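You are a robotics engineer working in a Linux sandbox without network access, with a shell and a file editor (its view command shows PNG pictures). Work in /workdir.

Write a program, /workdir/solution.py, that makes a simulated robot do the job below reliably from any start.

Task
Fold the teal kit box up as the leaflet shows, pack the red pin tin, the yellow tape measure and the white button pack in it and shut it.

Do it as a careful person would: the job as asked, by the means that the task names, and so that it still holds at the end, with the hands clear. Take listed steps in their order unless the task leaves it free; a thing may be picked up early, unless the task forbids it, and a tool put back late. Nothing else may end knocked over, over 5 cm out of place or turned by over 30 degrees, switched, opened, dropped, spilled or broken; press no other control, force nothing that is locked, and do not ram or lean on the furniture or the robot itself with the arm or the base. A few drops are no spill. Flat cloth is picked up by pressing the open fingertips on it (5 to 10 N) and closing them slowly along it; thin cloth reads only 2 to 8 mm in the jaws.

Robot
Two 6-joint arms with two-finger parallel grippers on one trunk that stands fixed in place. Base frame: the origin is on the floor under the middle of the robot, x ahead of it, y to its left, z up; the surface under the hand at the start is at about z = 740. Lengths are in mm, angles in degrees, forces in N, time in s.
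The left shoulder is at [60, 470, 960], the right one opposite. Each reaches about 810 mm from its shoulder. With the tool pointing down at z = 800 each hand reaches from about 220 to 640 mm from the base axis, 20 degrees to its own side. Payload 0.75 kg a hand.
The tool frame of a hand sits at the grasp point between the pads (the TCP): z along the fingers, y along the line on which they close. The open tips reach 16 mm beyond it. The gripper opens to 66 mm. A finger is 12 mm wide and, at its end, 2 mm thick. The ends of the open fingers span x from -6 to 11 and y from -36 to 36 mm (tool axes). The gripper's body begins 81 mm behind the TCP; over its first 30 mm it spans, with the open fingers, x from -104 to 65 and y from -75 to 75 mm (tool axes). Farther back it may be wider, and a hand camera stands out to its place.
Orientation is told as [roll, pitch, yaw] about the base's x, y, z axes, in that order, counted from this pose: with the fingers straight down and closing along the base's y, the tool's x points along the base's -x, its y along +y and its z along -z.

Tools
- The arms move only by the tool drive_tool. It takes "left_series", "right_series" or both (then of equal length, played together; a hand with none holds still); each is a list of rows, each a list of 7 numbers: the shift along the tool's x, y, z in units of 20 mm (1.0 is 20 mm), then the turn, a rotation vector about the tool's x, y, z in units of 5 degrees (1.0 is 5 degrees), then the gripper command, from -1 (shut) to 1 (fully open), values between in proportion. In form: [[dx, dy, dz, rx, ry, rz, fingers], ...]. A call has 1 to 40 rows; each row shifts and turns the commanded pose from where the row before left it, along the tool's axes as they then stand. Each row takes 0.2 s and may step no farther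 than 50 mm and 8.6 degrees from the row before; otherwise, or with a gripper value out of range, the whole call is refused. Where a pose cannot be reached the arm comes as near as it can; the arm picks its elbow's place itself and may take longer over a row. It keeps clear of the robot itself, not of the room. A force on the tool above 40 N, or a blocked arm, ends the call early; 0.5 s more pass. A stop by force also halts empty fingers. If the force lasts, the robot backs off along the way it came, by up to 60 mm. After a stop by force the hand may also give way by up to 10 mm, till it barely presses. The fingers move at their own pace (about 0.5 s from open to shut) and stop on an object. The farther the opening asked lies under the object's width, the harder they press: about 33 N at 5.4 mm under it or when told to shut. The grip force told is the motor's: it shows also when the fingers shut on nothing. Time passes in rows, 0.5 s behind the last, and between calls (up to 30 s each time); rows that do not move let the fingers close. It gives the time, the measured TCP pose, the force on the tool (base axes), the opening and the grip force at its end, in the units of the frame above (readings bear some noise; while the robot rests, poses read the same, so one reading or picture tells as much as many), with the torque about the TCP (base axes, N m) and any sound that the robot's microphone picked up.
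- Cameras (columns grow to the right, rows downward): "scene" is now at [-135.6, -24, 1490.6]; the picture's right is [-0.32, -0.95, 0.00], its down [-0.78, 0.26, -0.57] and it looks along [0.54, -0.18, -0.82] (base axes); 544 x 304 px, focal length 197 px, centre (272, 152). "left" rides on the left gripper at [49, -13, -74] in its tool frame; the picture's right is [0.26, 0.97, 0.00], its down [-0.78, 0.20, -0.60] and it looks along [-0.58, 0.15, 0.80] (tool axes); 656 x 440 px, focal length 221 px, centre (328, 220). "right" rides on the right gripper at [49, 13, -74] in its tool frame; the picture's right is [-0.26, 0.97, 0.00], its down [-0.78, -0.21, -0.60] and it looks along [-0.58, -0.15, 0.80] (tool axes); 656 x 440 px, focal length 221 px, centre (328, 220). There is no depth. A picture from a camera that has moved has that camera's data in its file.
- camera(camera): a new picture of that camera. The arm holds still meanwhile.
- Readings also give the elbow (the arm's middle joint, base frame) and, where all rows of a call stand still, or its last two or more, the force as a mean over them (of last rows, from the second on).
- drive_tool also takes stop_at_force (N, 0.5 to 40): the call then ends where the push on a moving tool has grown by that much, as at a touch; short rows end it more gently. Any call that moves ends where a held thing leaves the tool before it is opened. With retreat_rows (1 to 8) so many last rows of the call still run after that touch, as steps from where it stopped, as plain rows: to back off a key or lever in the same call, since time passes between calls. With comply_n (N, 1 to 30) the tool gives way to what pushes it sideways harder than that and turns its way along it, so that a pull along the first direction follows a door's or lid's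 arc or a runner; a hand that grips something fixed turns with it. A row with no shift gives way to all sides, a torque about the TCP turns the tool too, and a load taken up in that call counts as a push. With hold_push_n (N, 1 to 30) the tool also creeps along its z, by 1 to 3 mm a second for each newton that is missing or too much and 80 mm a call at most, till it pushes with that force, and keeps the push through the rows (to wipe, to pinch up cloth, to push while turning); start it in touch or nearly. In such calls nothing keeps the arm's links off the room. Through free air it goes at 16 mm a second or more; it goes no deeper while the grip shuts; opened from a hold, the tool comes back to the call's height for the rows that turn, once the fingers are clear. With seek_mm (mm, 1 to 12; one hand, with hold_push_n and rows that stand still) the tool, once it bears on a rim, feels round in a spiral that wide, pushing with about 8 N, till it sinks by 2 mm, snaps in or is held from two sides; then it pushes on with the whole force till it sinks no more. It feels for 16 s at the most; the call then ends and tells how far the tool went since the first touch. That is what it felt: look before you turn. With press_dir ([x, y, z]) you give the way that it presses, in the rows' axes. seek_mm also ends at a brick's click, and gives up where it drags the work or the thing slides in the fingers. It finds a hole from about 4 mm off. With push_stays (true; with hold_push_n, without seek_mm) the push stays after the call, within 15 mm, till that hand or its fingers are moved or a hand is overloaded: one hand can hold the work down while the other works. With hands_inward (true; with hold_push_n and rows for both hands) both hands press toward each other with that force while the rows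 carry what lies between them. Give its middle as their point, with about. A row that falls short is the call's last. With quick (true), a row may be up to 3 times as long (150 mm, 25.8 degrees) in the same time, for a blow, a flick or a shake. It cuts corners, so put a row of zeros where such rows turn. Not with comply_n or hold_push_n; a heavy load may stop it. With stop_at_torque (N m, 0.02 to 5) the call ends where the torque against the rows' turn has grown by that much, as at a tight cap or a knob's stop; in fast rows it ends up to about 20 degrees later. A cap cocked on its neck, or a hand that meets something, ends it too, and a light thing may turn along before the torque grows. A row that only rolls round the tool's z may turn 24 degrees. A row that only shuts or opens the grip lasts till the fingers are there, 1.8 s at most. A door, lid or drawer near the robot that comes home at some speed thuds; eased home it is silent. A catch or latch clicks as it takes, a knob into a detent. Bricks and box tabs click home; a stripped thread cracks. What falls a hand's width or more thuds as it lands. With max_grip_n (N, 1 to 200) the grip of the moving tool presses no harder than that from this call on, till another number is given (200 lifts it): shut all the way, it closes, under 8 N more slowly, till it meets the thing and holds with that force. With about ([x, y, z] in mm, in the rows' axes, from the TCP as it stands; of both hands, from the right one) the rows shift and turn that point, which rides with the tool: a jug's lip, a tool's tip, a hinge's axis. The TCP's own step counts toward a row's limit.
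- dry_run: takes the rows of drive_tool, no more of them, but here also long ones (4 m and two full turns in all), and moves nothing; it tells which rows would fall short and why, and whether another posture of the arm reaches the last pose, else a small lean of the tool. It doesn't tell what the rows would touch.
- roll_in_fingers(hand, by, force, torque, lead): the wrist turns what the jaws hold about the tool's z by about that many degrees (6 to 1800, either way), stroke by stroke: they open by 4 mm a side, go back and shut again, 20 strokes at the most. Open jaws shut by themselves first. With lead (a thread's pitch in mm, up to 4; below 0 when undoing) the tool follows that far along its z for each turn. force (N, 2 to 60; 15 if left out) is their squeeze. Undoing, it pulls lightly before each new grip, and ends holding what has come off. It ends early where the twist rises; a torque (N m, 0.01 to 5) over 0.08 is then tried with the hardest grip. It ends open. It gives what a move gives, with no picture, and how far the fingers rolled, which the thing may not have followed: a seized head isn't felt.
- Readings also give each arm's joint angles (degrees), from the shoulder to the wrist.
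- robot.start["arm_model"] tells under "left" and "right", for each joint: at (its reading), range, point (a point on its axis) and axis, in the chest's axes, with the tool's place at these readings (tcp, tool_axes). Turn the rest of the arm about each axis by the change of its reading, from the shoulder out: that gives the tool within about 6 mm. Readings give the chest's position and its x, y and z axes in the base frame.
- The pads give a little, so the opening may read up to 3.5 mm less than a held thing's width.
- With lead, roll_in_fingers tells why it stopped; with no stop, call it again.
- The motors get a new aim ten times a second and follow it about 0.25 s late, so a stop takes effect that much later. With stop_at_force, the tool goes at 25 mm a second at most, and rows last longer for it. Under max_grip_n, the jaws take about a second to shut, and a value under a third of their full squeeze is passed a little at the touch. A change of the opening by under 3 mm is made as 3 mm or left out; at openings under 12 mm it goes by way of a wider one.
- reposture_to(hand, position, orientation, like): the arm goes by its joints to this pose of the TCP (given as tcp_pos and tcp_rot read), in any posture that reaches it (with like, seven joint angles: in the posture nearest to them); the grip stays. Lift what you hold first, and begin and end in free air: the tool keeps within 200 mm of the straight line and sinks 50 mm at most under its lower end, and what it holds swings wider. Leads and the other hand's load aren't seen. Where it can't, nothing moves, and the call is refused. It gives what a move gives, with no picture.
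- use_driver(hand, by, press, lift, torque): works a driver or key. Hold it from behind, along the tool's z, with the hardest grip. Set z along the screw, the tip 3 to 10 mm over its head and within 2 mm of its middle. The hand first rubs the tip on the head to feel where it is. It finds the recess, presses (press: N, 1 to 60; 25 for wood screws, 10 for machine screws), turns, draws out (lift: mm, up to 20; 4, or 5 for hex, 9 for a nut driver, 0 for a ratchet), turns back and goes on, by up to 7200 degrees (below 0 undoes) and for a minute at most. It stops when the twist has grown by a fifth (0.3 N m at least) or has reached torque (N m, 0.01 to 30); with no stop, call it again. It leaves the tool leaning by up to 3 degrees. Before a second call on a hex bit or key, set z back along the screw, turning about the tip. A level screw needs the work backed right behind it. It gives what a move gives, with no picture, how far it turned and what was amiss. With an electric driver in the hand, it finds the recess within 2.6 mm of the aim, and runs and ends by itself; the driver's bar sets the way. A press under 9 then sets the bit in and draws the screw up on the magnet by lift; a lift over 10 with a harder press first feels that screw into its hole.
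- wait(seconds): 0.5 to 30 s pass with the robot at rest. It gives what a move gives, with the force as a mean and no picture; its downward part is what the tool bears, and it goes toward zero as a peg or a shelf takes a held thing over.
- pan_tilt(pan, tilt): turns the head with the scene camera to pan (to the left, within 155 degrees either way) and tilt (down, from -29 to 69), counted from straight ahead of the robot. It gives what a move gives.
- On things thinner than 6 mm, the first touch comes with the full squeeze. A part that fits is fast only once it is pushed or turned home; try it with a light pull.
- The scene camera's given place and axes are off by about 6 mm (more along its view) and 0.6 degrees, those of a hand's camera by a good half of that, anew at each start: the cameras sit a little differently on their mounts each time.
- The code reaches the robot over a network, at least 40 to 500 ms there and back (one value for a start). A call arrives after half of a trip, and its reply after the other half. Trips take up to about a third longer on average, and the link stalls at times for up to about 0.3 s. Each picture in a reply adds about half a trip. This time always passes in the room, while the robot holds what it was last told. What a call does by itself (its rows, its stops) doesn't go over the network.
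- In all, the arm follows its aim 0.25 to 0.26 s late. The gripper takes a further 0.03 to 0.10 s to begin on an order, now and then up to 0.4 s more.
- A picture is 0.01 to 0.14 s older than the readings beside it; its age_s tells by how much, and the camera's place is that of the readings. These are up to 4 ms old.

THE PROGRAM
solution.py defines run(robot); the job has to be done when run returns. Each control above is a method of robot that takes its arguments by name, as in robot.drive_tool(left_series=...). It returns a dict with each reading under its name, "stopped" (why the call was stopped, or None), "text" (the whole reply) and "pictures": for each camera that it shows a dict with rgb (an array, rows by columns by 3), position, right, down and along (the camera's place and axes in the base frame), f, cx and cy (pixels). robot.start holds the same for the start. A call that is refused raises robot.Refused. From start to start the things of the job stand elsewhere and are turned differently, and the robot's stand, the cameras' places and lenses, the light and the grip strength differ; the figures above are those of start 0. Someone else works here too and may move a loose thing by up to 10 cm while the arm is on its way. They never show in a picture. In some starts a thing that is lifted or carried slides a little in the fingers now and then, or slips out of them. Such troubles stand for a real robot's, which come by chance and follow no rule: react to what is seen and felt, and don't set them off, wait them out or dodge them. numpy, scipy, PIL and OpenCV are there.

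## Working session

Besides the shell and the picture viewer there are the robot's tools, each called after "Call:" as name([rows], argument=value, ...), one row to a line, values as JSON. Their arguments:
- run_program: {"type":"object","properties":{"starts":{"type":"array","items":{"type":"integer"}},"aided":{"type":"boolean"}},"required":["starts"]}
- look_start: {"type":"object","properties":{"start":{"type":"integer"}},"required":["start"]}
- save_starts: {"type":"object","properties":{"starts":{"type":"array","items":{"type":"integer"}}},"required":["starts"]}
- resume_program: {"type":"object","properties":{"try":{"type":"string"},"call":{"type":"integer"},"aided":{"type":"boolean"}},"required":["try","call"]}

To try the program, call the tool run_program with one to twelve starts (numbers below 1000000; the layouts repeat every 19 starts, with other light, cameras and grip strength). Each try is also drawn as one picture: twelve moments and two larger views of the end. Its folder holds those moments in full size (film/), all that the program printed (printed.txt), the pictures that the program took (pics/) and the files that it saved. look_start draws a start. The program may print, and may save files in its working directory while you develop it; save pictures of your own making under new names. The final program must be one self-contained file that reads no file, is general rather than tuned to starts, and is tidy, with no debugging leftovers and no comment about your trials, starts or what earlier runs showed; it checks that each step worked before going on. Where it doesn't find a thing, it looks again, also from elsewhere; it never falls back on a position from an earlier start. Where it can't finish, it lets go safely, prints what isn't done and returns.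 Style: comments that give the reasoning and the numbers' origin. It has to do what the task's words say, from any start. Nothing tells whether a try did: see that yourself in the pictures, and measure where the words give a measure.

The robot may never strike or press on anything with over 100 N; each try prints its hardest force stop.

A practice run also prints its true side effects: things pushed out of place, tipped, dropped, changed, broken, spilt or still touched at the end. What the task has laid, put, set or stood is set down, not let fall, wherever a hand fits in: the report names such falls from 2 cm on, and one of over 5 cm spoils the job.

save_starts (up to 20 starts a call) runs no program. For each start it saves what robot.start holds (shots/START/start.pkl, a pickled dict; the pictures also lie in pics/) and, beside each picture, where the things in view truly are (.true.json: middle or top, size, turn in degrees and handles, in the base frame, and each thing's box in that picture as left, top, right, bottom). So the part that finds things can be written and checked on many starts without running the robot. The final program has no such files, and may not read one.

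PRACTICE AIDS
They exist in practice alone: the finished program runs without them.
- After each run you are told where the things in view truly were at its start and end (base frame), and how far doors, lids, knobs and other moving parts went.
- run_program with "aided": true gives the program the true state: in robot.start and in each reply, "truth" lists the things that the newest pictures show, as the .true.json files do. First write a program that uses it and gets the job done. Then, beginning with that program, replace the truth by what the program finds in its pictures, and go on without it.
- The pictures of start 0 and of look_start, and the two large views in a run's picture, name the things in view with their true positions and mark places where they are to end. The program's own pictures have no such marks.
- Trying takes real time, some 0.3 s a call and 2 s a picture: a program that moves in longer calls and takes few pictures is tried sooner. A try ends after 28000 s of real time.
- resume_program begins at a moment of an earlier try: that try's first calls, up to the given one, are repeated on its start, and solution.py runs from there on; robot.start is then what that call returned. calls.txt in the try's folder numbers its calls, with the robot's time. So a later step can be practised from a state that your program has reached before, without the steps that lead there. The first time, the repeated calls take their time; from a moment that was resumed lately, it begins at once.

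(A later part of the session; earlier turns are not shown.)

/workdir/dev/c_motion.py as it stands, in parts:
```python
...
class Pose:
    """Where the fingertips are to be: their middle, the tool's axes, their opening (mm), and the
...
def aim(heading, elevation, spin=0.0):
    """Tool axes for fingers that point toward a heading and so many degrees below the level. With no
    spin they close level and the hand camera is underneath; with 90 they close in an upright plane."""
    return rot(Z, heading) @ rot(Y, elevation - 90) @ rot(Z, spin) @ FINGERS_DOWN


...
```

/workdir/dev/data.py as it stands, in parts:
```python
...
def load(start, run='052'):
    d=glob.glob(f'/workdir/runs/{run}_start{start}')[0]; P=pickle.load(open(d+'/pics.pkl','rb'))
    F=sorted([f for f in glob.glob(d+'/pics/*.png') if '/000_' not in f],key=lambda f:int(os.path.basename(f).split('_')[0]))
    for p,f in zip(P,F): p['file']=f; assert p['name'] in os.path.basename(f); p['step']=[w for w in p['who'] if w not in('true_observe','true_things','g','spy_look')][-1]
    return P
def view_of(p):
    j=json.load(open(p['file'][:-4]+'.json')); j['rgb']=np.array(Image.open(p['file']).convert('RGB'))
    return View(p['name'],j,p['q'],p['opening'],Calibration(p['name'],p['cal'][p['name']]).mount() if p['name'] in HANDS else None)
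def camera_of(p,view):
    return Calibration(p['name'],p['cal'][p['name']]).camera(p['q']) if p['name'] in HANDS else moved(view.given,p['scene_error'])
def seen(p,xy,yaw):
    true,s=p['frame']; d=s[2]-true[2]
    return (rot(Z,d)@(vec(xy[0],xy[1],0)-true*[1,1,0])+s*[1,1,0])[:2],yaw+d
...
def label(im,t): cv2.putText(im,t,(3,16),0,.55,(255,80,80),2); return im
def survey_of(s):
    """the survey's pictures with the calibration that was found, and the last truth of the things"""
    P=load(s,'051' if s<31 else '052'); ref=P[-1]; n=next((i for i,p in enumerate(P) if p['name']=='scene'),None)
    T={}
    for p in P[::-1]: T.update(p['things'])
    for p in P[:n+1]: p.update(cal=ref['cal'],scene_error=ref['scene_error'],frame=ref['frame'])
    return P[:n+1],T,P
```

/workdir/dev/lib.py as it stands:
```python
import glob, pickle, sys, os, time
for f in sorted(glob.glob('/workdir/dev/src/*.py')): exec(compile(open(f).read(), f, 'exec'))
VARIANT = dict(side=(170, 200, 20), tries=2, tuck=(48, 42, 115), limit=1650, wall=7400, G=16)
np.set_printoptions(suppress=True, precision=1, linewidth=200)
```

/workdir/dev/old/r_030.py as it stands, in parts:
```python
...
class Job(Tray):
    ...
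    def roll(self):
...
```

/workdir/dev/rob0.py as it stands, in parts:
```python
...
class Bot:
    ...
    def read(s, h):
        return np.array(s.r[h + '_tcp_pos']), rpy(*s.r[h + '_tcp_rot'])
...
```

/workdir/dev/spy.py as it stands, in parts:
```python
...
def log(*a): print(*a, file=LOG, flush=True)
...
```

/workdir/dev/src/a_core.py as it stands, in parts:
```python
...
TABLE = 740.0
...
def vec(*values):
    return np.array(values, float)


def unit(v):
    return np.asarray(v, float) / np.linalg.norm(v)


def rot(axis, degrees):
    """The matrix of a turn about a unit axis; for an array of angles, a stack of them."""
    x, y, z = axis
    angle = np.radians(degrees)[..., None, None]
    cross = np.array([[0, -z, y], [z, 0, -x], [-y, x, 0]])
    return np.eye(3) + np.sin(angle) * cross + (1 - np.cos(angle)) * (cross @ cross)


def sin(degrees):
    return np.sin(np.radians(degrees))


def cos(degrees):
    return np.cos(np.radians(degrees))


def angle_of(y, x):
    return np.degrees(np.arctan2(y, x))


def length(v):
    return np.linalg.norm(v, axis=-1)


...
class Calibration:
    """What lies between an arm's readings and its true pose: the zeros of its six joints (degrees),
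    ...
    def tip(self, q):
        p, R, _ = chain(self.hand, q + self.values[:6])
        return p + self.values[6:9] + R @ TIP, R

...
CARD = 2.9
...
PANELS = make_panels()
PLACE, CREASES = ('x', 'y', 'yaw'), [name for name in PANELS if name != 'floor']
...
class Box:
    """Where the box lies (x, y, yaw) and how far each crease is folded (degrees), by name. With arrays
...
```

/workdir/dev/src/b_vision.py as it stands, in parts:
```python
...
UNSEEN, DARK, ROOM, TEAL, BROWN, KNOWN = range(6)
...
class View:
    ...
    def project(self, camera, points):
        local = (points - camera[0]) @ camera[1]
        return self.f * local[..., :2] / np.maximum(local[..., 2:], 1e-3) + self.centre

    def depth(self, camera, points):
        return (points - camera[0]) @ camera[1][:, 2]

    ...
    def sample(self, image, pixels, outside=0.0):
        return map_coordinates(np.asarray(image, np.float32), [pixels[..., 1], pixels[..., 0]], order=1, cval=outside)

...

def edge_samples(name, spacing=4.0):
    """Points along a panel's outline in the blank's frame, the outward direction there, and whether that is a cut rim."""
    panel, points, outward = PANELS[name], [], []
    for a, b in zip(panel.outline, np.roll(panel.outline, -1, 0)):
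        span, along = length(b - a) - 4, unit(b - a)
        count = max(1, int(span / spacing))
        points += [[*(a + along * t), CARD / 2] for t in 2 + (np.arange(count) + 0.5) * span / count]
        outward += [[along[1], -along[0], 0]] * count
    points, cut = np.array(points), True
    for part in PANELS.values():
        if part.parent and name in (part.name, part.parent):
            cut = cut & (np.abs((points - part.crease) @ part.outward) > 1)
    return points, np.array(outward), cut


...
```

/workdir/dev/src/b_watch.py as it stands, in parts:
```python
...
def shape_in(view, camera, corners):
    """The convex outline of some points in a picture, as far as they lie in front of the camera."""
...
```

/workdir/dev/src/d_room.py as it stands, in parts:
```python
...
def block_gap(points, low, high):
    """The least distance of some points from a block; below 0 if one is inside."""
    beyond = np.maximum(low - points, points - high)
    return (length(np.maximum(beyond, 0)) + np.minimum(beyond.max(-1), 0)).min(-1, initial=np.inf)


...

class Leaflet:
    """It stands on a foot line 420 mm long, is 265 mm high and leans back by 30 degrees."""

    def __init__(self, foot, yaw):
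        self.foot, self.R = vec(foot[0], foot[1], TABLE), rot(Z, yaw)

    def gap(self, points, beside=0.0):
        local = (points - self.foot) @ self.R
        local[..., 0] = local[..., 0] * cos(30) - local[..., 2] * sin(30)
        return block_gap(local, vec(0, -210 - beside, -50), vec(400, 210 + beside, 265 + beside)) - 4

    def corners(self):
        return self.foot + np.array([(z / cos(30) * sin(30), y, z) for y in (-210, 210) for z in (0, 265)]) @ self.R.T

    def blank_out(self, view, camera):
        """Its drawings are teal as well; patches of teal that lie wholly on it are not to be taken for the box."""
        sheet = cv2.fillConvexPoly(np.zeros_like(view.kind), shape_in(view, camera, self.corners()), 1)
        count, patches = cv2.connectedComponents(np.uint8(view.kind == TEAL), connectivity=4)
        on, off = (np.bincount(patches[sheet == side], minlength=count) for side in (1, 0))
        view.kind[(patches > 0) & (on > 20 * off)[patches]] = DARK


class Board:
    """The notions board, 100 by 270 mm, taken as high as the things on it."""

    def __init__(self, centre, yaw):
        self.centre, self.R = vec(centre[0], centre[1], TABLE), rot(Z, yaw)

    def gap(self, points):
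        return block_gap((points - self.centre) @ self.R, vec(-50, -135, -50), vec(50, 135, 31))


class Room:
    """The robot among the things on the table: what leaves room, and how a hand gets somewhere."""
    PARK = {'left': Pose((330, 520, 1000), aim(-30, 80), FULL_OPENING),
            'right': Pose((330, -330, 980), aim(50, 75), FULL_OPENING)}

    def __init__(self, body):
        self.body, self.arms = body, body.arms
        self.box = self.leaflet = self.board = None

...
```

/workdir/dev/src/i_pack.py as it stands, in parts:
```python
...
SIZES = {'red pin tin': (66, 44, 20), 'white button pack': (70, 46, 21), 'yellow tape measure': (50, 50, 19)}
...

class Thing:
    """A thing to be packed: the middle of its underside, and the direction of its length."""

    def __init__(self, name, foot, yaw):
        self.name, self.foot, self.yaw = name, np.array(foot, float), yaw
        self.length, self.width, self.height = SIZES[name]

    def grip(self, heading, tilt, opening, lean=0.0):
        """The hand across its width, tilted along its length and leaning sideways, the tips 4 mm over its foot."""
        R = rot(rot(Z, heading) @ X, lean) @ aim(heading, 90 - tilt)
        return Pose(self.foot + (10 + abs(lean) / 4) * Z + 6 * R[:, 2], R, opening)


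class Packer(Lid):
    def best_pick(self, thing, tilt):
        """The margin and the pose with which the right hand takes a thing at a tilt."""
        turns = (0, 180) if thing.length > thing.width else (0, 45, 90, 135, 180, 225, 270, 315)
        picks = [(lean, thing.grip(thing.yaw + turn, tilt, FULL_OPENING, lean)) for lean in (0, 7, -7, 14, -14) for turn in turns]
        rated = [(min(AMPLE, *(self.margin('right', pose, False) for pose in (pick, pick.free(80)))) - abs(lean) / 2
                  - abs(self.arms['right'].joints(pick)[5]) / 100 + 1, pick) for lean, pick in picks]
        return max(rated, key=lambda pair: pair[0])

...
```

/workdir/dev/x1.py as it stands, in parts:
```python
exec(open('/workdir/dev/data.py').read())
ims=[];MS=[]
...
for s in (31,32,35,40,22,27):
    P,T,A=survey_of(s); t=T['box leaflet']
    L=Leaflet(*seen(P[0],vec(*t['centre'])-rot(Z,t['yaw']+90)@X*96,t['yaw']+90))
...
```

```bash
cd /workdir/dev; cp -r src old/src_ctx13; python3 - <<'E'
import re
def sub(f,a,b,n=1):
    s=open(f).read(); assert s.count(a)>=1,(f,a); assert n!=1 or s.count(a)==1,(f,a,s.count(a)); open(f,'w').write(s.replace(a,b))
sub('src/b_vision.py','''def edge_samples(name, spacing=4.0):
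    """Points along a panel's outline in the blank's frame, the outward direction there, and whether that is a cut rim."""
    panel, points, outward = PANELS[name], [], []
    for a, b in zip(panel.outline, np.roll(panel.outline, -1, 0)):
        span, along = length(b - a) - 4, unit(b - a)
        count = max(1, int(span / spacing))
        points += [[*(a + along * t), CARD / 2] for t in 2 + (np.arange(count) + 0.5) * span / count]
        outward += [[along[1], -along[0], 0]] * count
    points, cut = np.array(points), True
''','''def along_outline(corners, spacing, height):
    """Points along an anticlockwise outline at some height, and the outward direction at each."""
    corners, points, outward = np.array(corners, float), [], []
    for a, b in zip(corners, np.roll(corners, -1, 0)):
        span, along = length(b - a) - 4, unit(b - a)
        count = max(1, int(span / spacing))
        points += [[*(a + along * t), height] for t in 2 + (np.arange(count) + 0.5) * span / count]
        outward += [[along[1], -along[0], 0]] * count
    return np.array(points), np.array(outward)


def edge_samples(name):
    """Points along a panel's outline in the blank's frame, the outward direction there, and whether that is a cut rim."""
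    (points, outward), cut = along_outline(PANELS[name].outline, 4, CARD / 2), True
''')
sub('src/b_vision.py',"    return points, np.array(outward), cut\n","    return points, outward, cut\n")
E
cat > src/b_x_things.py <<'E'


# ---------------------------------------------------------------------------------------------
# The other things on the table. Each has a known outline, which is slid over the pictures till
# its colour is on the inner side of that outline and not on the outer one.
# ---------------------------------------------------------------------------------------------
# Length, width and height (mm), in the order of packing.
TIN, TAPE, PACK = SIZES = {'red pin tin': (66, 44, 20), 'yellow tape measure': (50, 50, 19), 'white button pack': (70, 46, 21)}
BOARD_TOP = TABLE + 9


def rectangle(long, wide):
    return np.array([(-1, -1), (1, -1), (1, 1), (-1, 1)]) * [long / 2, wide / 2]


def ramp(values, low, high):
    return np.clip((values - low) / (high - low), 0, 1)


def likeness(view, name, on_card=False):
    """How much each pixel looks like a thing; nan where the robot or the card hides what is there."""
    red, green, blue = cv2.split(view.rgb.astype(np.float32) + 8)
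    # The wood's own redness and yellowness, by these measures, is about 0.25.
    image = {TIN: lambda: ramp(1 - np.maximum(green, blue) / red, 0.35, 0.65),
             TAPE: lambda: ramp((np.minimum(red, green) - blue) / np.maximum(red, green), 0.38, 0.62),
             # White is told by its step in brightness alone, which is a quarter even against the light table.
             PACK: lambda: np.log(np.minimum(red, blue)) / 0.25,
             'board': lambda: ramp(1 - blue / red, 0.2, 0.42),
             'leaflet': lambda: ramp((green + blue) / red, 2.4, 3.0)}[name]()
    hidden = (UNSEEN, DARK) if name != PACK or on_card else (UNSEEN, DARK, TEAL)
    return np.where(np.isin(view.kind, hidden if name in (PACK, 'board') else UNSEEN), np.nan, image)


def locate(sights, images, shape, level, middle, spans, steps):
    """Searches placings (x, y, yaw) about a middle, on ever finer grids. A shape is the points of its edges, their outward
    directions, and which of them show only from their outer side; level(placings) is the height of its foot, or nan.
    Gives the best placing, and the share of its edges that the best of the pictures bears out."""
    points, outward, sided = shape
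    spans, steps = vec(*spans), vec(*steps)

    def shares(placings):
        R = np.swapaxes(rot(Z, placings[:, 2]), -1, -2)
        at, out = np.c_[placings[:, :2], level(placings)][:, None] + points @ R, outward @ R * max(0.7 * steps[0], 1.5)
        for (view, camera), image in zip(sights, images):
            inner, outer = (view.sample(image, view.project(camera, at + side * out), np.nan) for side in (-1, 1))
            shown = ~sided | (np.sum((camera[0] - at) * out, -1) > 0)
            yield np.nansum(np.clip(inner - outer, -1, 1) * shown, 1) / np.sum(~sided)

    while True:
        axes = [centre + np.arange(-n, n + 1) * step for centre, n, step in zip(middle, np.ceil(spans / steps), steps)]
        placings = np.stack(np.meshgrid(*axes), -1).reshape(-1, 3)
        placings = placings[np.isfinite(level(placings))]
        scores = np.concatenate([sum(shares(some)) for some in np.array_split(placings, len(placings) // 2000 + 1)])
        middle = placings[scores.argmax()]
        if steps[0] < 0.6:
            return middle, max(shares(middle[None]))[0]
        spans, steps = np.minimum(spans, 1.5 * steps), steps / 2.5


def on_table(placings):
    return np.full(len(placings), TABLE)


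class Leaflet:
    """It stands on a foot line 420 mm long, is 265 mm high and leans back by 30 degrees."""
    # Its two large, dark drawings, as (leftward from the middle, up the sheet).
    DRAWINGS = ([(-165, 15), (-87, 15), (-87, 84), (-165, 84)], [(14, 17), (80, 47), (81, 67), (39, 91), (-28, 68), (-27, 43)])
    SHEET = np.array([Y, vec(sin(30), 0, cos(30)), 0 * Z])

    def __init__(self, foot, yaw):
        self.foot, self.R = vec(foot[0], foot[1], TABLE), rot(Z, yaw)

    @classmethod
    def find(cls, sights, box):
        """It faces the robot from beyond the blank."""
        points, outward = (np.vstack(part) @ cls.SHEET for part in zip(*(along_outline(drawing, 28, 0) for drawing in cls.DRAWINGS)))
        placing, share = locate(sights, [likeness(view, 'leaflet') for view, _ in sights], (points, outward, np.zeros(len(points), bool)),
                                on_table, (box['x'] + 230, box['y'] + 50, 0), (140, 200, 24), (14, 14, 8))
        return cls(placing, placing[2]) if share > 0.4 else None

    def gap(self, points, beside=0.0):
        local = (points - self.foot) @ self.R
        local[..., 0] = local[..., 0] * cos(30) - local[..., 2] * sin(30)
        return block_gap(local, vec(0, -210 - beside, -50), vec(400, 210 + beside, 265 + beside)) - 4

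    def blank_out(self, view, camera):
        """Its drawings are teal as well; patches of teal that lie wholly on it are not to be taken for the box."""
        corners = self.foot + np.array([(y, up, 0) for y in (-210, 210) for up in (0, 306)]) @ self.SHEET @ self.R.T
        sheet = cv2.fillConvexPoly(np.zeros_like(view.kind), shape_in(view, camera, corners), 1)
        count, patches = cv2.connectedComponents(np.uint8(view.kind == TEAL), connectivity=4)
        on, off = (np.bincount(patches[sheet == side], minlength=count) for side in (1, 0))
        view.kind[(patches > 0) & (on > 20 * off)[patches]] = DARK


class Board:
    """The notions board, 100 by 270 mm, taken as high as the things on it."""

    def __init__(self, centre, yaw):
        self.centre, self.R = vec(centre[0], centre[1], TABLE), rot(Z, yaw)

    @classmethod
    def find(cls, sights):
        points, outward = along_outline(rectangle(100, 270), 30, 6)
        placing, share = locate(sights, [likeness(view, 'board') for view, _ in sights], (points, outward, np.zeros(len(points), bool)),
                                on_table, (450, -240, 0), (210, 240, 90), (15, 15, 10))
        return cls(placing, placing[2]) if share > 0.5 else None

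    def gap(self, points):
        return block_gap((points - self.centre) @ self.R, vec(-50, -135, -50), vec(50, 135, 31))


class Thing:
    """A thing to be packed: the middle of its underside, and the direction of its length."""

    def __init__(self, name, foot, yaw):
        self.name, self.foot, self.yaw = name, np.array(foot, float), yaw
        self.length, self.width, self.height = SIZES[name]

    @classmethod
    def find(cls, name, sights, level, middle, spans, on_card=False):
        """Looks for it within spans of a placing. Gives it, or None, and how well it shows."""
        long, wide, high = SIZES[name]
        outline = rectangle(long, wide) if long > wide else wide / 2 * np.array([(cos(a), sin(a)) for a in range(0, 360, 24)])
        (top, outward), (foot, _) = (along_outline(outline, 12, height) for height in (high - 0.5, 0.5))
        shape = (np.vstack([top, foot]), np.vstack([outward, outward]), np.arange(2 * len(top)) >= len(top))
        placing, share = locate(sights, [likeness(view, name, on_card) for view, _ in sights], shape, level, middle,
                                (*spans[:2], spans[2] * (long > wide)), (9, 9, 22.5))
        return cls(name, (*placing[:2], level(placing[None])[0]), placing[2]), share

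    def grip(self, heading, tilt, opening, lean=0.0):
        """The hand across its width, tilted along its length and leaning sideways, the tips 4 mm over its foot."""
        R = rot(rot(Z, heading) @ X, lean) @ aim(heading, 90 - tilt)
        return Pose(self.foot + (10 + abs(lean) / 4) * Z + 6 * R[:, 2], R, opening)
E
python3 - <<'E'
import re
s=open('/workdir/dev/src/d_room.py').read()
a=s.index('class Leaflet:'); b=s.index('class Room:')
open('/workdir/dev/src/d_room.py','w').write(s[:a]+s[b:])
s=open('/workdir/dev/src/i_pack.py').read()
a=s.index('class Thing:'); b=s.index('class Packer(')
s=s[:a]+s[b:]
s=re.sub(r"# Length, width and height \(mm\).\nSIZES = .*\n","",s)
open('/workdir/dev/src/i_pack.py','w').write(s)
E
cat > x2.py <<'E'
exec(open('/workdir/dev/data.py').read())
for s in map(int,sys.argv[1:]):
    P,T,A=survey_of(s); S=[(v,camera_of(p,v)) for p in P for v in [view_of(p)]]; box=Box(dict(zip(PLACE,P[0]['frame'][1])))
    t0=time.process_time(); L=Leaflet.find(S,box); t1=time.process_time(); B=Board.find(S[-2:]); t2=time.process_time(); out=[s]
    t=T.get('box leaflet')
    if t and L: p,y=seen(P[0],vec(*t['centre'])-rot(Z,t['yaw']+90)@X*96,t['yaw']+90); out+=['L',np.r_[L.foot[:2]-p,angle_of(L.R[1,0],L.R[0,0])-y]]
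    else: out+=['L',L and L.foot]
    t=T['notions board']; p,y=seen(P[0],t['centre'],t['yaw']); out+=['B',B and np.r_[B.centre[:2]-p,(angle_of(B.R[1,0],B.R[0,0])-y+90)%180-90]]
    for v,c in S[-2:]: L.blank_out(v,c)
    level=lambda pl: np.where(B.gap(np.c_[pl[:,:2],on_table(pl)][:,None])<0,BOARD_TOP,TABLE)
    for n in SIZES:
        th,share=Thing.find(n,S[-2:],level,(*B.centre[:2],0),(220,220,90)); t=T[n]; p,y=seen(P[0],t['centre'],t['yaw'])
        out+=[n[0],np.r_[th.foot[:2]-p,((th.yaw-y+90)%180-90)*(n!=TAPE)],round(share,2)]
    print(*out,'cpu',np.diff([t0,t1,t2,time.process_time()]))
E
(python3 x2.py 19 20 21 22 23 24 25 26 27 28 29 30 > /tmp/a.txt 2>&1 & python3 x2.py 31 32 33 34 35 36 37 39 40 42 47 48 > /tmp/b.txt 2>&1; wait); cat /tmp/a.txt /tmp/b.txt | sed 's/  */ /g; s/\[ /[/g'
```

```text
19 L [-1.5 3.9 -0.9] B [1. 0.3 -0.2] r [0.5 -3.6 4.1] 0.37 y [-0.5 -4.7 0. ] 0.47 w [4.2 0.9 0.7] 0.87 cpu [0.4 0.2 1. ]
Traceback (most recent call last):
 File "/workdir/dev/x2.py", line 12, in <module>
 th,share=Thing.find(n,S[-2:],level,(*B.centre[:2],0),(220,220,90)); t=T[n]; p,y=seen(P[0],t['centre'],t['yaw'])
 ^^^^^^^^
AttributeError: 'NoneType' object has no attribute 'centre'
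Traceback (most recent call last):
 File "/workdir/dev/x2.py", line 12, in <module>
 th,share=Thing.find(n,S[-2:],level,(*B.centre[:2],0),(220,220,90)); t=T[n]; p,y=seen(P[0],t['centre'],t['yaw'])
 ^^^^^^^^
AttributeError: 'NoneType' object has no attribute 'centre'
```

```bash
cd /workdir/dev; cat > ed.py <<'E'
def sub(f,a,b,n=1):
    f='/workdir/dev/'+f; s=open(f).read(); assert s.count(a)>=1,(f,a); assert n!=1 or s.count(a)==1,(f,a,s.count(a)); open(f,'w').write(s.replace(a,b))
def between(f,a,b,new):
    f='/workdir/dev/'+f; s=open(f).read(); assert s.count(a)==1,(f,a,s.count(a)); i=s.index(a); j=s.index(b,i+len(a)) if b else len(s); open(f,'w').write(s[:i]+new+s[j:])
E
python3 - <<'E'
exec(open('ed.py').read())
sub('src/b_x_things.py','''outward @ R * max(0.7 * steps[0], 1.5)
        for (view, camera), image in zip(sights, images):
            inner, outer = (view.sample(image, view.project(camera, at + side * out), np.nan) for side in (-1, 1))
''','''outward @ R
        for (view, camera), image in zip(sights, images):
            # An edge is blurred over about 3 px.
            blur = np.maximum(1.5 * view.depth(camera, at)[..., None] / view.f, 0.7 * steps[0])
            inner, outer = (view.sample(image, view.project(camera, at + side * blur * out), np.nan) for side in (-1, 1))
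''')
sub('src/b_x_things.py','''if share > 0.5 else None''','''if share > 0.35 else None''')
E
(python3 x2.py 19 20 21 22 23 24 25 26 27 28 29 30 > /tmp/a.txt 2>&1 & python3 x2.py 31 32 33 34 35 36 37 39 40 42 47 48 > /tmp/b.txt 2>&1; wait); cat /tmp/a.txt /tmp/b.txt | sed 's/  */ /g; s/\[ /[/g'
```

```text
19 L [-1.1 3. -0.4] B [1.6 0.6 -0.2] r [1.6 -3. 1.3] 0.98 y [-0.6 -4.5 0. ] 0.76 w [4. 1.2 -0.7] 1.03 cpu [0.5 0.3 1.2]
20 L [0.1 -0.1 0.3] B [2.9 3.1 0.5] r [2.1 0.9 2.5] 0.88 y [-1.6 -0.5 0. ] 0.69 w [7.6 3.3 1.3] 1.34 cpu [0.4 0.3 1.1]
21 L [641.4 96.4 740. ] B [-0.1 -0.9 0.1] r [-2.7 -2.2 -0. ] 0.86 y [-2.2 -0.9 -0. ] 0.73 w [4. -1.6 1.6] 1.5 cpu [0.5 0.3 0.9]
22 L [-0.1 2.3 0.7] B [-0.4 -1.5 0.5] r [-2.4 -2.9 -0.8] 0.81 y [2.3 -0.8 -0. ] 0.63 w [0.7 3.1 1. ] 0.81 cpu [0.4 0.3 1. ]
23 L [-1.8 -0. 0.3] B [-3.4 -0.7 0.3] r [2.9 -4. -1.3] 0.68 y [-0.6 0.1 -0. ] 0.53 w [0.2 1.5 1. ] 1.16 cpu [0.4 0.3 1. ]
24 L [580.3 162.9 740. ] B [6.5 3.1 1.1] r [3.5 1.2 2.9] 0.99 y [0.8 0.4 -0. ] 1.08 w [8.5 -0.7 0.4] 1.26 cpu [0.4 0.3 1. ]
25 L [-2.7 1.8 0.9] B [4.6 2.1 0.2] r [10.4 0.2 -0.2] 0.77 y [2.4 -0.9 -0. ] 0.59 w [6.5 2.4 -3.6] 0.95 cpu [0.4 0.3 1. ]
26 L [-1.7 1.7 0.2] B [1.8 1. -0.1] r [-0.8 -0.6 1.1] 0.92 y [1.8 2.4 -0. ] 0.7 w [4.5 2.3 -0.6] 1.23 cpu [0.4 0.3 1.1]
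27 L [-0.2 2. 0.5] B [0.9 -1. 0.9] r [0.8 3.3 -2.3] 0.88 y [0.9 -0.4 0. ] 0.35 w [2.7 -1.6 1.7] 1.44 cpu [0.4 0.3 1. ]
28 L [-4.5 -3.1 2. ] B [0.3 0.5 0.3] r [-1.1 0.5 -0.6] 1.04 y [-1.7 -0.1 -0. ] 0.7 w [2.3 0.8 0.3] 0.97 cpu [0.5 0.3 1. ]
29 L [0.2 3. 0.1] B [6. 2.3 0.9] r [3.2 1.6 0.6] 0.88 y [1. -1.9 0. ] 0.47 w [3.9 3.2 2.2] 0.87 cpu [0.5 0.3 1. ]
30 L [-0.4 4. 0.5] B [3.7 0.4 -0.1] r [1.5 -1.3 1.8] 0.82 y [-1.9 -1.9 -0. ] 0.49 w [7.2 0. 0.5] 1.29 cpu [0.4 0.3 1. ]
31 L [-0.9 4.3 0.3] B [0.3 1.1 0.3] r [-2.5 0.2 0.7] 1.06 y [-1.9 0.5 -0. ] 0.81 w [4.6 2.3 -2. ] 1.49 cpu [0.5 0.3 1.2]
32 L [-0.9 1.2 0.4] B [2.1 0.4 0.3] r [-2.7 -1.7 3.4] 1.1 y [-3.5 -3.9 -0. ] 0.55 w [3.1 0. 0.9] 1.5 cpu [0.4 0.3 1. ]
33 L [-2. -2.3 1.9] B [1.6 1.6 1. ] r [1.6 2.2 -0.9] 1.11 y [-1.2 3. -0. ] 0.83 w [3.1 -1.6 0.7] 1.5 cpu [0.4 0.2 0.9]
34 L [-6.6 -4.6 3.7] B [-1.2 -0.9 -0.4] r [-1.7 -1.8 -0.1] 0.99 y [-4.8 -3.1 0. ] 0.5 w [2.6 -0.6 -0.3] 1.22 cpu [0.5 0.3 1.1]
35 L [-0.8 2.5 0.3] B [4.5 2. 0.2] r [3.3 0.7 0.3] 0.8 y [2.6 -2.2 -0. ] 0.51 w [7. 1.3 0.6] 1.5 cpu [0.4 0.3 1. ]
36 L [-5.1 -2.8 2.7] B [2.6 0.6 0.5] r [2.1 -1.3 0.6] 0.92 y [2. -0.9 -0. ] 0.4 w [5.9 2.9 -0.1] 0.96 cpu [0.5 0.3 1. ]
37 L [-0.7 1.4 0.8] B [4.2 -0.2 0.5] r [5.7 4.5 0.1] 0.75 y [4.2 -0.2 -0. ] 0.57 w [6.2 7.8 -1.2] 1.18 cpu [0.5 0.3 1. ]
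39 L [-0.8 0.1 0.5] B [1.9 2.2 0.6] r [0.4 0.7 -0.2] 0.93 y [2.7 1.6 0. ] 0.5 w [3.2 5.9 -2.2] 1.22 cpu [0.4 0.3 1. ]
40 L [-1. 0.1 0. ] B [-5.3 4.8 -0.8] r [1.5 0.8 -0.3] 0.84 y [-0.8 -2. -0. ] 0.48 w [-96.1 73.7 85.6] 0.52 cpu [0.4 0.3 1.1]
42 L [-1.3 0.5 0.3] B [-2.5 -3.2 -0.6] r [1.6 -5.8 0.2] 0.72 y [-8.9 -5.2 -0. ] 0.63 w [2.1 -1.6 -0.8] 1.49 cpu [0.4 0.3 1. ]
47 L [-3. -0.6 0.9] B [2.1 0.5 0.5] r [-0.1 1.1 0.8] 0.72 y [-0.9 0.5 -0. ] 0.63 w [3.3 2.6 -0.8] 1.37 cpu [0.4 0.3 1. ]
48 L [-1. 2.6 0.5] B [9.6 3.8 1.3] r [5.9 2.5 0.7] 0.98 y [8.7 -0.4 0. ] 0.59 w [12.6 6.1 0.5] 1.15 cpu [0.4 0.3 1.1]
```

```bash
cd /workdir/dev; cat > x3.py <<'E'
exec(open('/workdir/dev/data.py').read())
ims=[]
def outline(im,v,c,th,col):
    o=rectangle(th.length,th.width) if th.length>th.width else 25*np.array([(cos(a),sin(a)) for a in range(0,360,24)])
    for h in (0,th.height):
        px=v.project(c,th.foot+np.c_[o,np.full(len(o),h)]@rot(Z,th.yaw).T); cv2.polylines(im,[np.round(px*16).astype(np.int32)],True,col,1,cv2.LINE_AA,4)
for s in (31,32,33,35,36,37,40,47,48):
    P=load(s)
    for p in P:
        if 'true_things' in p['who'] and 'pack' in p['who'] and p['name']=='right':
            v=view_of(p); c=camera_of(p,v); tip=Calibration('right',p['cal']['right']).tip(p['q'])[0]
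            n=min(SIZES,key=lambda n:length(seen(p,p['things'][n]['centre'],0)[0]-tip[:2])); t=p['things'][n]; xy,y=seen(p,t['centre'],t['yaw'])
            th,share=Thing.find(n,[(v,c)],lambda pl:np.full(len(pl),BOARD_TOP),(*tip[:2],0),(130,130,90))
            print(s,n[0],np.r_[th.foot[:2]-xy,((th.yaw-y+90)%180-90)*(n!=TAPE)],round(share,2),t['size'] if 'size' in t else '')
            im=v.rgb.copy(); outline(im,v,c,th,(0,0,255)); ims.append(label(cv2.resize(im[20:260,170:490],None,fx=1.2,fy=1.2),str(s)))
P,T,A=survey_of(40); ims=ims[:13]+[cv2.resize(view_of(p).rgb,(384,288)) for p in P[-2:]]
sheet(ims,5)
E
python3 x3.py
```

```text
31 r [  8.9  -6.4 -89.9] 0.4 [66.0, 44.0, 20.0]
31 w [-0.8 -1.3  0.9] 1.0 [70.0, 46.0, 21.0]
31 y [-1.3 -0.5 -0. ] 0.51 [50.0, 50.0, 19.0]
32 r [ 2.3 -0.3 -0.2] 0.48 [66.0, 44.0, 20.0]
32 w [ 1.6  0.5 -1.3] 1.0 [70.0, 46.0, 21.0]
33 r [2.6 1.7 0.5] 0.77 [66.0, 44.0, 20.0]
33 w [2.5 2.4 0.8] 0.88 [70.0, 46.0, 21.0]
33 y [ 2.8  1.8 -0. ] 0.65 [50.0, 50.0, 19.0]
35 r [ 2.7 -0.5  0.3] 0.76 [66.0, 44.0, 20.0]
35 w [2.6 0.3 0.6] 0.94 [70.0, 46.0, 21.0]
35 y [ 1.1 -1.8 -0. ] 0.62 [50.0, 50.0, 19.0]
37 r [7.  4.2 1.5] 0.57 [66.0, 44.0, 20.0]
37 w [2.8 0.1 0.8] 1.0 [70.0, 46.0, 21.0]
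37 y [ 3.3  0.4 -0. ] 0.6 [50.0, 50.0, 19.0]
40 y [ 0.  -2.9 -0. ] 0.15 [50.0, 50.0, 19.0]
47 r [-40.5   7.5  -0.6] 0.43 [66.0, 44.0, 20.0]
47 w [ 0.1 -0.   2.1] 1.0 [70.0, 46.0, 21.0]
47 y [ 1.   0.5 -0. ] 0.68 [50.0, 50.0, 19.0]
48 r [ 3.5 -0.3  0.1] 0.35 [66.0, 44.0, 20.0]
```

View /workdir/v/m.png

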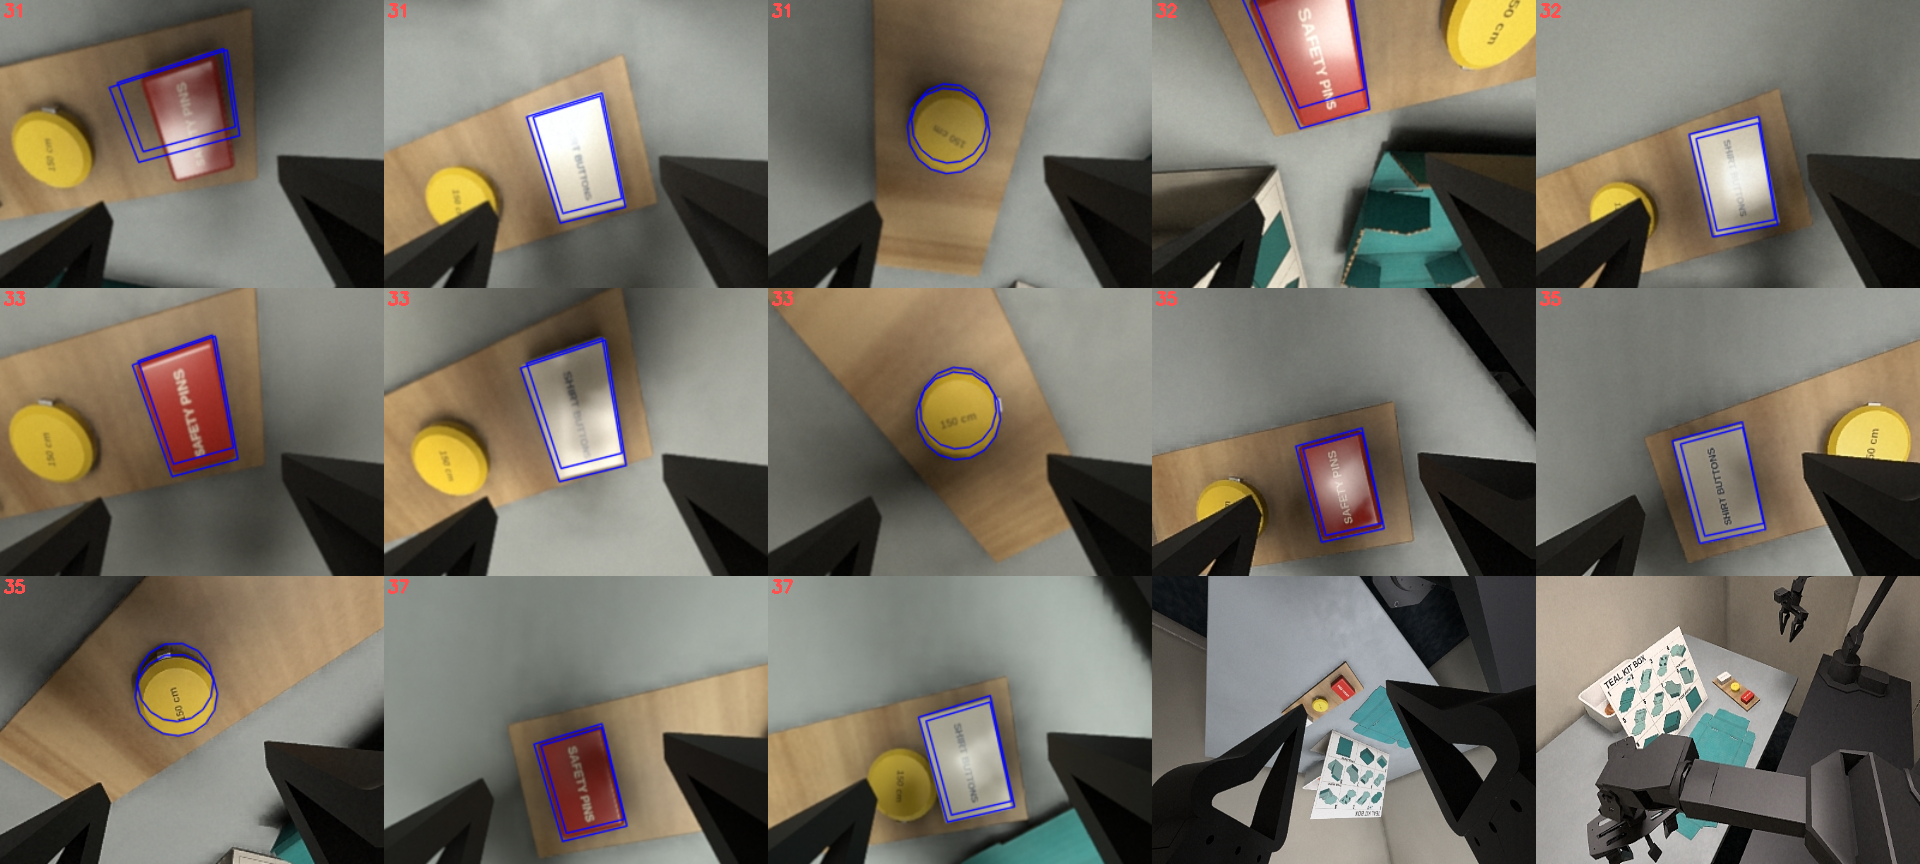

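```bash
cd /workdir/dev; python3 - <<'E'
exec(open('ed.py').read())
between('src/b_x_things.py',"    # The wood's own redness","             # White is told",'''    # In wood, green lies midway between red and blue; in the tin it is level with blue, even where its gloss turns it pink.
    image = {TIN: lambda: ramp((red + blue - 2 * green) / red, 0.03, 0.2),
             TAPE: lambda: ramp((np.minimum(red, green) - blue) / np.maximum(red, green), 0.34, 0.56),
''')
sub('src/b_x_things.py',"for height in (high - 0.5, 0.5))","for height in (high - 2, 2))")
sub('src/b_x_things.py',"wide / 2 * np.array([(cos(a)","(wide / 2 - 0.5) * np.array([(cos(a)")
sub('src/b_x_things.py',"        (top, outward), (foot, _)","        # The edges are rounded off by about 2 mm.\n        (top, outward), (foot, _)")
E
python3 x3.py | cut -c1-40 | paste - - -; (python3 x2.py 19 20 21 22 23 24 25 26 27 28 29 30 > /tmp/a.txt 2>&1 & python3 x2.py 31 32 33 34 35 36 37 39 40 42 47 48 > /tmp/b.txt 2>&1; wait); cat /tmp/a.txt /tmp/b.txt | sed 's/  */ /g; s/\[ /[/g; s/ L .* r / r /; s/cpu.*//' | paste - -
```

```text
31 r [-0.6  0.2  0.1] 1.09 [66.0, 44.0, 	31 w [-1.1 -1.3  0.1] 1.0 [70.0, 46.0, 2	31 y [-1.   0.1 -0. ] 0.91 [50.0, 50.0, 
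32 r [ 1.1  1.1 -0.2] 0.81 [66.0, 44.0, 	32 w [ 1.6 -0.7 -1.3] 1.0 [70.0, 46.0, 2	33 r [2.4 2.4 0.5] 1.05 [66.0, 44.0, 20.
33 w [2.5 2.9 2.2] 1.06 [70.0, 46.0, 21.	33 y [ 2.2  1.8 -0. ] 1.0 [50.0, 50.0, 1	35 r [ 2.6 -0.8  0.3] 0.96 [66.0, 44.0, 
35 w [3.1 0.4 0.6] 0.94 [70.0, 46.0, 21.	35 y [ 3.7 -0.7 -0. ] 0.79 [50.0, 50.0, 	37 r [7.  3.9 0.8] 0.97 [66.0, 44.0, 20.
37 w [3.3 0.1 0.8] 1.0 [70.0, 46.0, 21.0	37 y [ 4.7  1.8 -0. ] 0.77 [50.0, 50.0, 	40 y [ 0.3 -0.9 -0. ] 0.23 [50.0, 50.0, 
47 r [0.5 1.1 0.8] 0.85 [66.0, 44.0, 20.	47 w [0.6 1.1 2.1] 1.0 [70.0, 46.0, 21.0	47 y [ 1.   0.5 -0. ] 1.02 [50.0, 50.0, 
48 r [5.5 0.1 0.1] 0.47 [66.0, 44.0, 20.		
19 r [1.8 1.2 1.3] 0.98 y [2.1 0.6 0. ] 0.93 w [4. 0.9 -0.7] 1.21 	20 r [5. 2.3 1.1] 1.11 y [-2.2 -0.5 0. ] 1.06 w [8.4 4.8 -3.8] 1.38 
21 r [0.3 0.8 -0. ] 1.32 y [-0.6 -0.1 -0. ] 1.08 w [3.4 0.1 0.1] 1.5 	22 r [1.2 -0.1 -3. ] 1.09 y [1.7 -0.1 -0. ] 0.99 w [3.8 3.3 -0.5] 1.23 
23 r [0.4 -0.7 -0.8] 0.74 y [-0.6 0.1 -0. ] 0.84 w [0.5 1.5 -0.4] 1.42 	24 r [9.4 3.5 2.9] 0.92 y [0.8 0.9 -0. ] 1.25 w [8.1 -1.8 0.4] 1.49 
25 r [6.2 -0.4 2. ] 0.77 y [3.1 0.1 -0. ] 0.87 w [7.9 4.2 -0. ] 1.07 	26 r [1.9 2.1 -0.4] 1.26 y [1.8 1.8 -0. ] 0.96 w [5. 2.6 -0.6] 1.31 
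27 r [0.6 0. -2.3] 1.13 y [0.9 -0.4 0. ] 0.63 w [3.2 -0.1 1.1] 1.47 	28 r [-0.6 1.7 -1.3] 1.22 y [-0.3 1.1 -0. ] 0.94 w [3. 0.8 0.7] 1.48 
29 r [5.9 4. 1.3] 0.91 y [2.4 -1.9 0. ] 0.79 w [4.9 3.2 0.8] 1.05 	30 r [3.5 1.5 2.5] 1.26 y [4. 1. -0.] 0.75 w [7.8 0.1 -0.2] 1.31 
31 r [0.5 1.1 0.7] 1.34 y [0.3 2. -0. ] 1.02 w [3.7 3.5 0.1] 1.5 	32 r [2.6 1.9 0.5] 1.18 y [0.6 1.3 -0. ] 0.92 w [2.2 4.5 0.9] 1.33 
33 r [-1.3 2.2 1.2] 1.19 y [-1.2 2.1 -0. ] 1.2 w [2.5 -1.6 0.7] 1.5 	34 r [1.9 2.1 -0.1] 1.26 y [1. 1.2 0. ] 0.83 w [5.1 -0.9 -0.3] 1.46 
35 r [3.8 2.3 0.3] 1.17 y [4.5 2.6 -0. ] 0.75 w [8.2 2.1 -0.8] 1.46 	36 r [2.1 0. 0.6] 1.14 y [3.2 0.6 -0. ] 0.66 w [7.2 2.9 -0.1] 1.32 
37 r [10.2 7.3 0.8] 1.02 y [3.6 -0.2 -0. ] 0.83 w [6.2 8.5 0.3] 1.32 	39 r [1.3 0.7 -0.2] 1.05 y [10.3 7.2 0. ] 0.96 w [4.4 6.8 -0. ] 1.28 
40 r [3.6 -4.3 -0.3] 0.86 y [0.7 -0.6 -0. ] 0.75 w [34.5 189.3 46.7] 0.5 	42 r [-1.1 -2.2 0.2] 1.01 y [-2.5 -2.3 -0. ] 0.93 w [1.3 0. -1.1] 1.5 
47 r [-0.1 1.7 0.8] 1.32 y [0.5 1.4 -0. ] 1.02 w [3.5 0.9 0.6] 1.38 	48 r [5.9 1.2 1.8] 1.14 y [14.6 6.8 0. ] 0.94 w [12.6 5.5 3.4] 1.1 
```

```bash
cd /workdir/dev; python3 - <<'E'
import re,glob
A={'far':'F','near':'N','far wing':'Fw','near wing':'Nw','tuck':'tu'}
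R={k:[] for k in A}
for d in sorted(glob.glob('../runs/052_*')):
    L=open(d+'/log.txt').read().split('\n'); st={}
    for i,l in enumerate(L):
        if '->' in l: st=dict((k,float(v)) for k,v in re.findall(r'(\w+)=(-?[\d.]+)',l))
        m=re.match(r'>stroke (far wing|near wing|far|near|tuck) (left|right)',l)
        if m:
            k=A[m[1]]; j=next((j for j in range(i,len(L)) if '->' in L[j] or 'Trace' in L[j]),i); seg=L[i:j]
            mx=max([float(v) for x in seg for v in re.findall(rf' {k}=(-?[\d.]+)',x)]+[0]); o=min([int(v) for x in seg for v in re.findall(r' o(\d+) ',x)]+[99])
            af=re.findall(rf' {k}=(-?[\d.]+)',L[j]); R[m[1]].append(f"{st.get(k,0):.0f}>{mx:.0f}(o{o}){'!' if any('limit' in x for x in seg) else ''}>{float(af[0]) if af else 0:.0f}")
for k,v in R.items(): print(k,' '.join(v))
E
```

```text
far 33>144(o7)>77 77>148(o12)>83 36>143(o7)>76 76>146(o13)>82 49>89(o43)>49 49>151(o11)>78 78>151(o13)>83 51>153(o10)>81 43>146(o11)>78 78>148(o14)>84 38>144(o9)>77 77>148(o13)>83 39>146(o9)>77 77>148(o13)>83 36>146(o8)>77 77>149(o13)>84 42>147(o10)>78 78>149(o13)>85 35>143(o9)!>77 77>148(o13)!>82 54>158(o10)!>83 46>156(o8)>82
near 40>152(o8)!>78 78>137(o22)!>81 39>148(o8)!>79 79>150(o13)!>84 54>158(o11)!>81 42>150(o10)!>80 80>161(o12)>89 41>156(o8)>81 40>153(o9)!>79 79>160(o11)!>88 49>160(o8)!>82 50>158(o9)!>81 43>154(o8)>81
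far wing 53>163(o9)>88 88>157(o13)>90 34>158(o7)>83 83>164(o12)>91 37>162(o8)>87 87>161(o12)>92 45>160(o8)>86 86>163(o12)>93 33>77(o36)!>33 59>161(o10)>88 88>160(o12)>91 41>162(o8)>86 86>163(o12)>91 38>159(o8)>86 86>164(o11)>92 36>81(o35)>44 44>158(o10)>85 85>164(o11)>91
near wing 53>166(o8)>90 48>162(o8)>86 86>164(o10)!>91 45>162(o7)>88 88>163(o11)>91 33>158(o7)>85 85>164(o10)>92 60>166(o9)>90 48>166(o8)>90 58>167(o9)>92 40>158(o8)>89 89>164(o10)>93
tuck 44>118(o32)>62 38>113(o32)>61 37>114(o30)>60 47>117(o34)>62
```

```bash
cd /workdir/dev; grep -h SURVEY ../runs/05[12]_*/log.txt | sed 's/.*\] \[(/(/; s/, /,/g' | cut -c1-170 | head -24; grep -h '!' ../runs/052_*/log.txt | grep -v 'passed its limit\|left the tool\|heard' | sed 's/[0-9.]\+/N/g' | cut -c1-200 | sort | uniq -c | sort -rn | head; for d in ../runs/052_*; do echo $(basename $d) $(grep -A1 '!.*approached\|!.*short' $d/log.txt | grep -v '!' | awk '{print $2}' | grep -v '^$' | sort | uniq -c | tr '\n' ' ' | sed 's/  */ /g'); done
```

```text
(166,0.12),(159,0.12),(156,0.09),(126,0.18),(160,0.17),(206,0.11),(136,0.21),(102,0.29),(118,0.13),(164,0.16),(185,0.18)]
(181,0.14),(118,0.09),(140,0.11),(159,0.17),(150,0.11),(182,0.11),(148,0.11),(106,0.18),(95,0.12),(154,0.08),(215,0.09)]
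(216,0.13),(162,0.33),(203,0.22),(159,0.08),(184,0.12),(249,0.1),(173,0.12),(148,0.13),(196,0.16),(221,0.1),(345,0.13)]
(222,0.1),(113,0.17),(194,0.2),(221,0.14),(187,0.11),(220,0.1),(137,0.06),(124,0.15),(162,0.13),(195,0.18),(258,0.13)]
(175,0.09),(100,0.09),(143,0.12),(206,0.26),(154,0.14),(211,0.1),(170,0.1),(139,0.24),(202,0.33),(175,0.21),(222,0.09)]
(231,0.12),(203,0.18),(237,0.17),(165,0.21),(194,0.2),(256,0.16),(181,0.15),(164,0.18),(187,0.15),(235,0.12),(345,0.08)]
(189,0.1),(180,0.16),(172,0.15),(155,0.22),(152,0.16),(200,0.13),(122,0.07),(115,0.25),(152,0.16),(188,0.11),(246,0.1)]
(186,0.09),(169,0.15),(149,0.23),(123,0.15),(167,0.16),(208,0.09),(167,0.11),(111,0.22),(151,0.24),(195,0.1),(220,0.09)]
(214,0.13),(194,0.12),(178,0.18),(155,0.16),(194,0.18),(240,0.17),(169,0.17),(194,0.23),(195,0.12),(219,0.1),(344,0.08)]
(168,0.12),(102,0.14),(129,0.29),(201,0.19),(142,0.18),(218,0.15),(156,0.09),(144,0.11),(82,0.23),(159,0.1),(227,0.14)]
(192,0.13),(173,0.19),(164,0.15),(84,0.12),(144,0.13),(196,0.17),(115,0.1),(88,0.1),(142,0.1),(184,0.52),(233,0.08)]
(211,0.08),(148,0.09),(172,0.11),(175,0.22),(185,0.1),(228,0.15),(163,0.16),(143,0.17),(197,0.16),(199,0.1),(341,0.09)]
(195,0.11),(109,0.11),(145,0.13),(143,0.11),(169,0.19),(249,0.1),(165,0.16),(130,0.18),(185,0.15),(195,0.09),(314,0.1)]
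(215,0.19),(172,0.21),(219,0.12),(165,0.23),(190,0.18),(245,0.11),(177,0.16),(126,0.16),(190,0.14),(218,0.1),(341,0.1)]
(167,0.15),(114,0.12),(147,0.17),(189,0.21),(152,0.22),(174,0.08),(146,0.22),(118,0.11),(207,0.65),(233,0.47),(231,0.11)]
(174,0.12),(115,0.48),(141,0.16),(148,0.15),(142,0.13),(205,0.1),(160,0.14),(104,0.14),(82,0.35),(149,0.34),(205,0.13)]
(217,0.1),(180,0.19),(217,0.16),(187,0.11),(197,0.12),(246,0.16),(169,0.19),(151,0.18),(190,0.17),(219,0.14),(341,0.11)]
(173,0.13),(116,0.12),(141,0.39),(149,0.3),(152,0.15),(191,0.11),(166,0.11),(114,0.14),(120,0.13),(157,0.07),(219,0.11)]
(188,0.08),(162,0.19),(179,0.13),(90,0.1),(144,0.1),(199,0.1),(114,0.12),(103,0.16),(148,0.16),(185,0.16),(248,0.09)]
(187,0.15),(115,0.22),(117,0.12),(148,0.19),(158,0.15),(192,0.14),(175,0.12),(129,0.21),(96,0.13),(158,0.1),(214,0.13)]
(219,0.15),(171,0.29),(195,0.16),(157,0.15),(185,0.14),(247,0.21),(181,0.17),(176,0.15),(195,0.22),(224,0.19),(192,0.09)]
(168,0.14),(104,0.19),(138,0.13),(182,0.2),(147,0.16),(209,0.17),(168,0.15),(142,0.25),(203,0.39),(182,0.15),(212,0.11)]
(178,0.14),(107,0.13),(129,0.12),(208,0.2),(151,0.12),(214,0.14),(172,0.17),(145,0.13),(72,0.15),(171,0.09),(237,0.12)]
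(194,0.14),(174,0.27),(155,0.19),(81,0.25),(153,0.48),(195,0.17),(123,0.2),(73,0.12),(146,0.25),(184,0.29),(231,0.11)]
     52    ! N ["right hand out of reach, approached as far as the arm can: row N (row N: the arm would meet the robot's body; short by N mm and N degrees)"]
     25    ! N ['left hand out of reach, approached as far as the arm can: row N (row N: joint N at its end (N is at the shoulder); short by N mm and N degrees)']
     14    ! N ["left hand out of reach, approached as far as the arm can: row N (row N: the arm can't take that pose from this posture; short by N mm and N degrees)"]
      8    ! N ['right hand out of reach, approached as far as the arm can: row N (row N: joint N at its end (N is at the shoulder); short by N mm and N degrees)']
      1    ! N ['right hand out of reach, approached as far as the arm can: row N (row N: joint N at its end (N is at the shoulder); short by N mm and N degrees)', 'stopped in row N (right hand): the force on
      1    ! N ["right hand out of reach, approached as far as the arm can: row N (row N: the arm can't take that pose from this posture; short by N mm and N degrees)"]
      1    ! N ["left hand out of reach, approached as far as the arm can: row N (row N: the arm would meet the robot's body; short by N mm and N degrees)"]
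052_start31
052_start32 7 lean_over 5 lift
052_start33 1 go 2 lean_over 1 lift 3 stroke 3 survey
052_start34 2 let_go 1 slide
052_start35
052_start36
052_start37
052_start39 14 lean_over 11 lift
052_start40 2 lean_over
052_start42 36 go 7 let_go 5 slide
052_start47 1 slide
052_start48 1 roll_front
```

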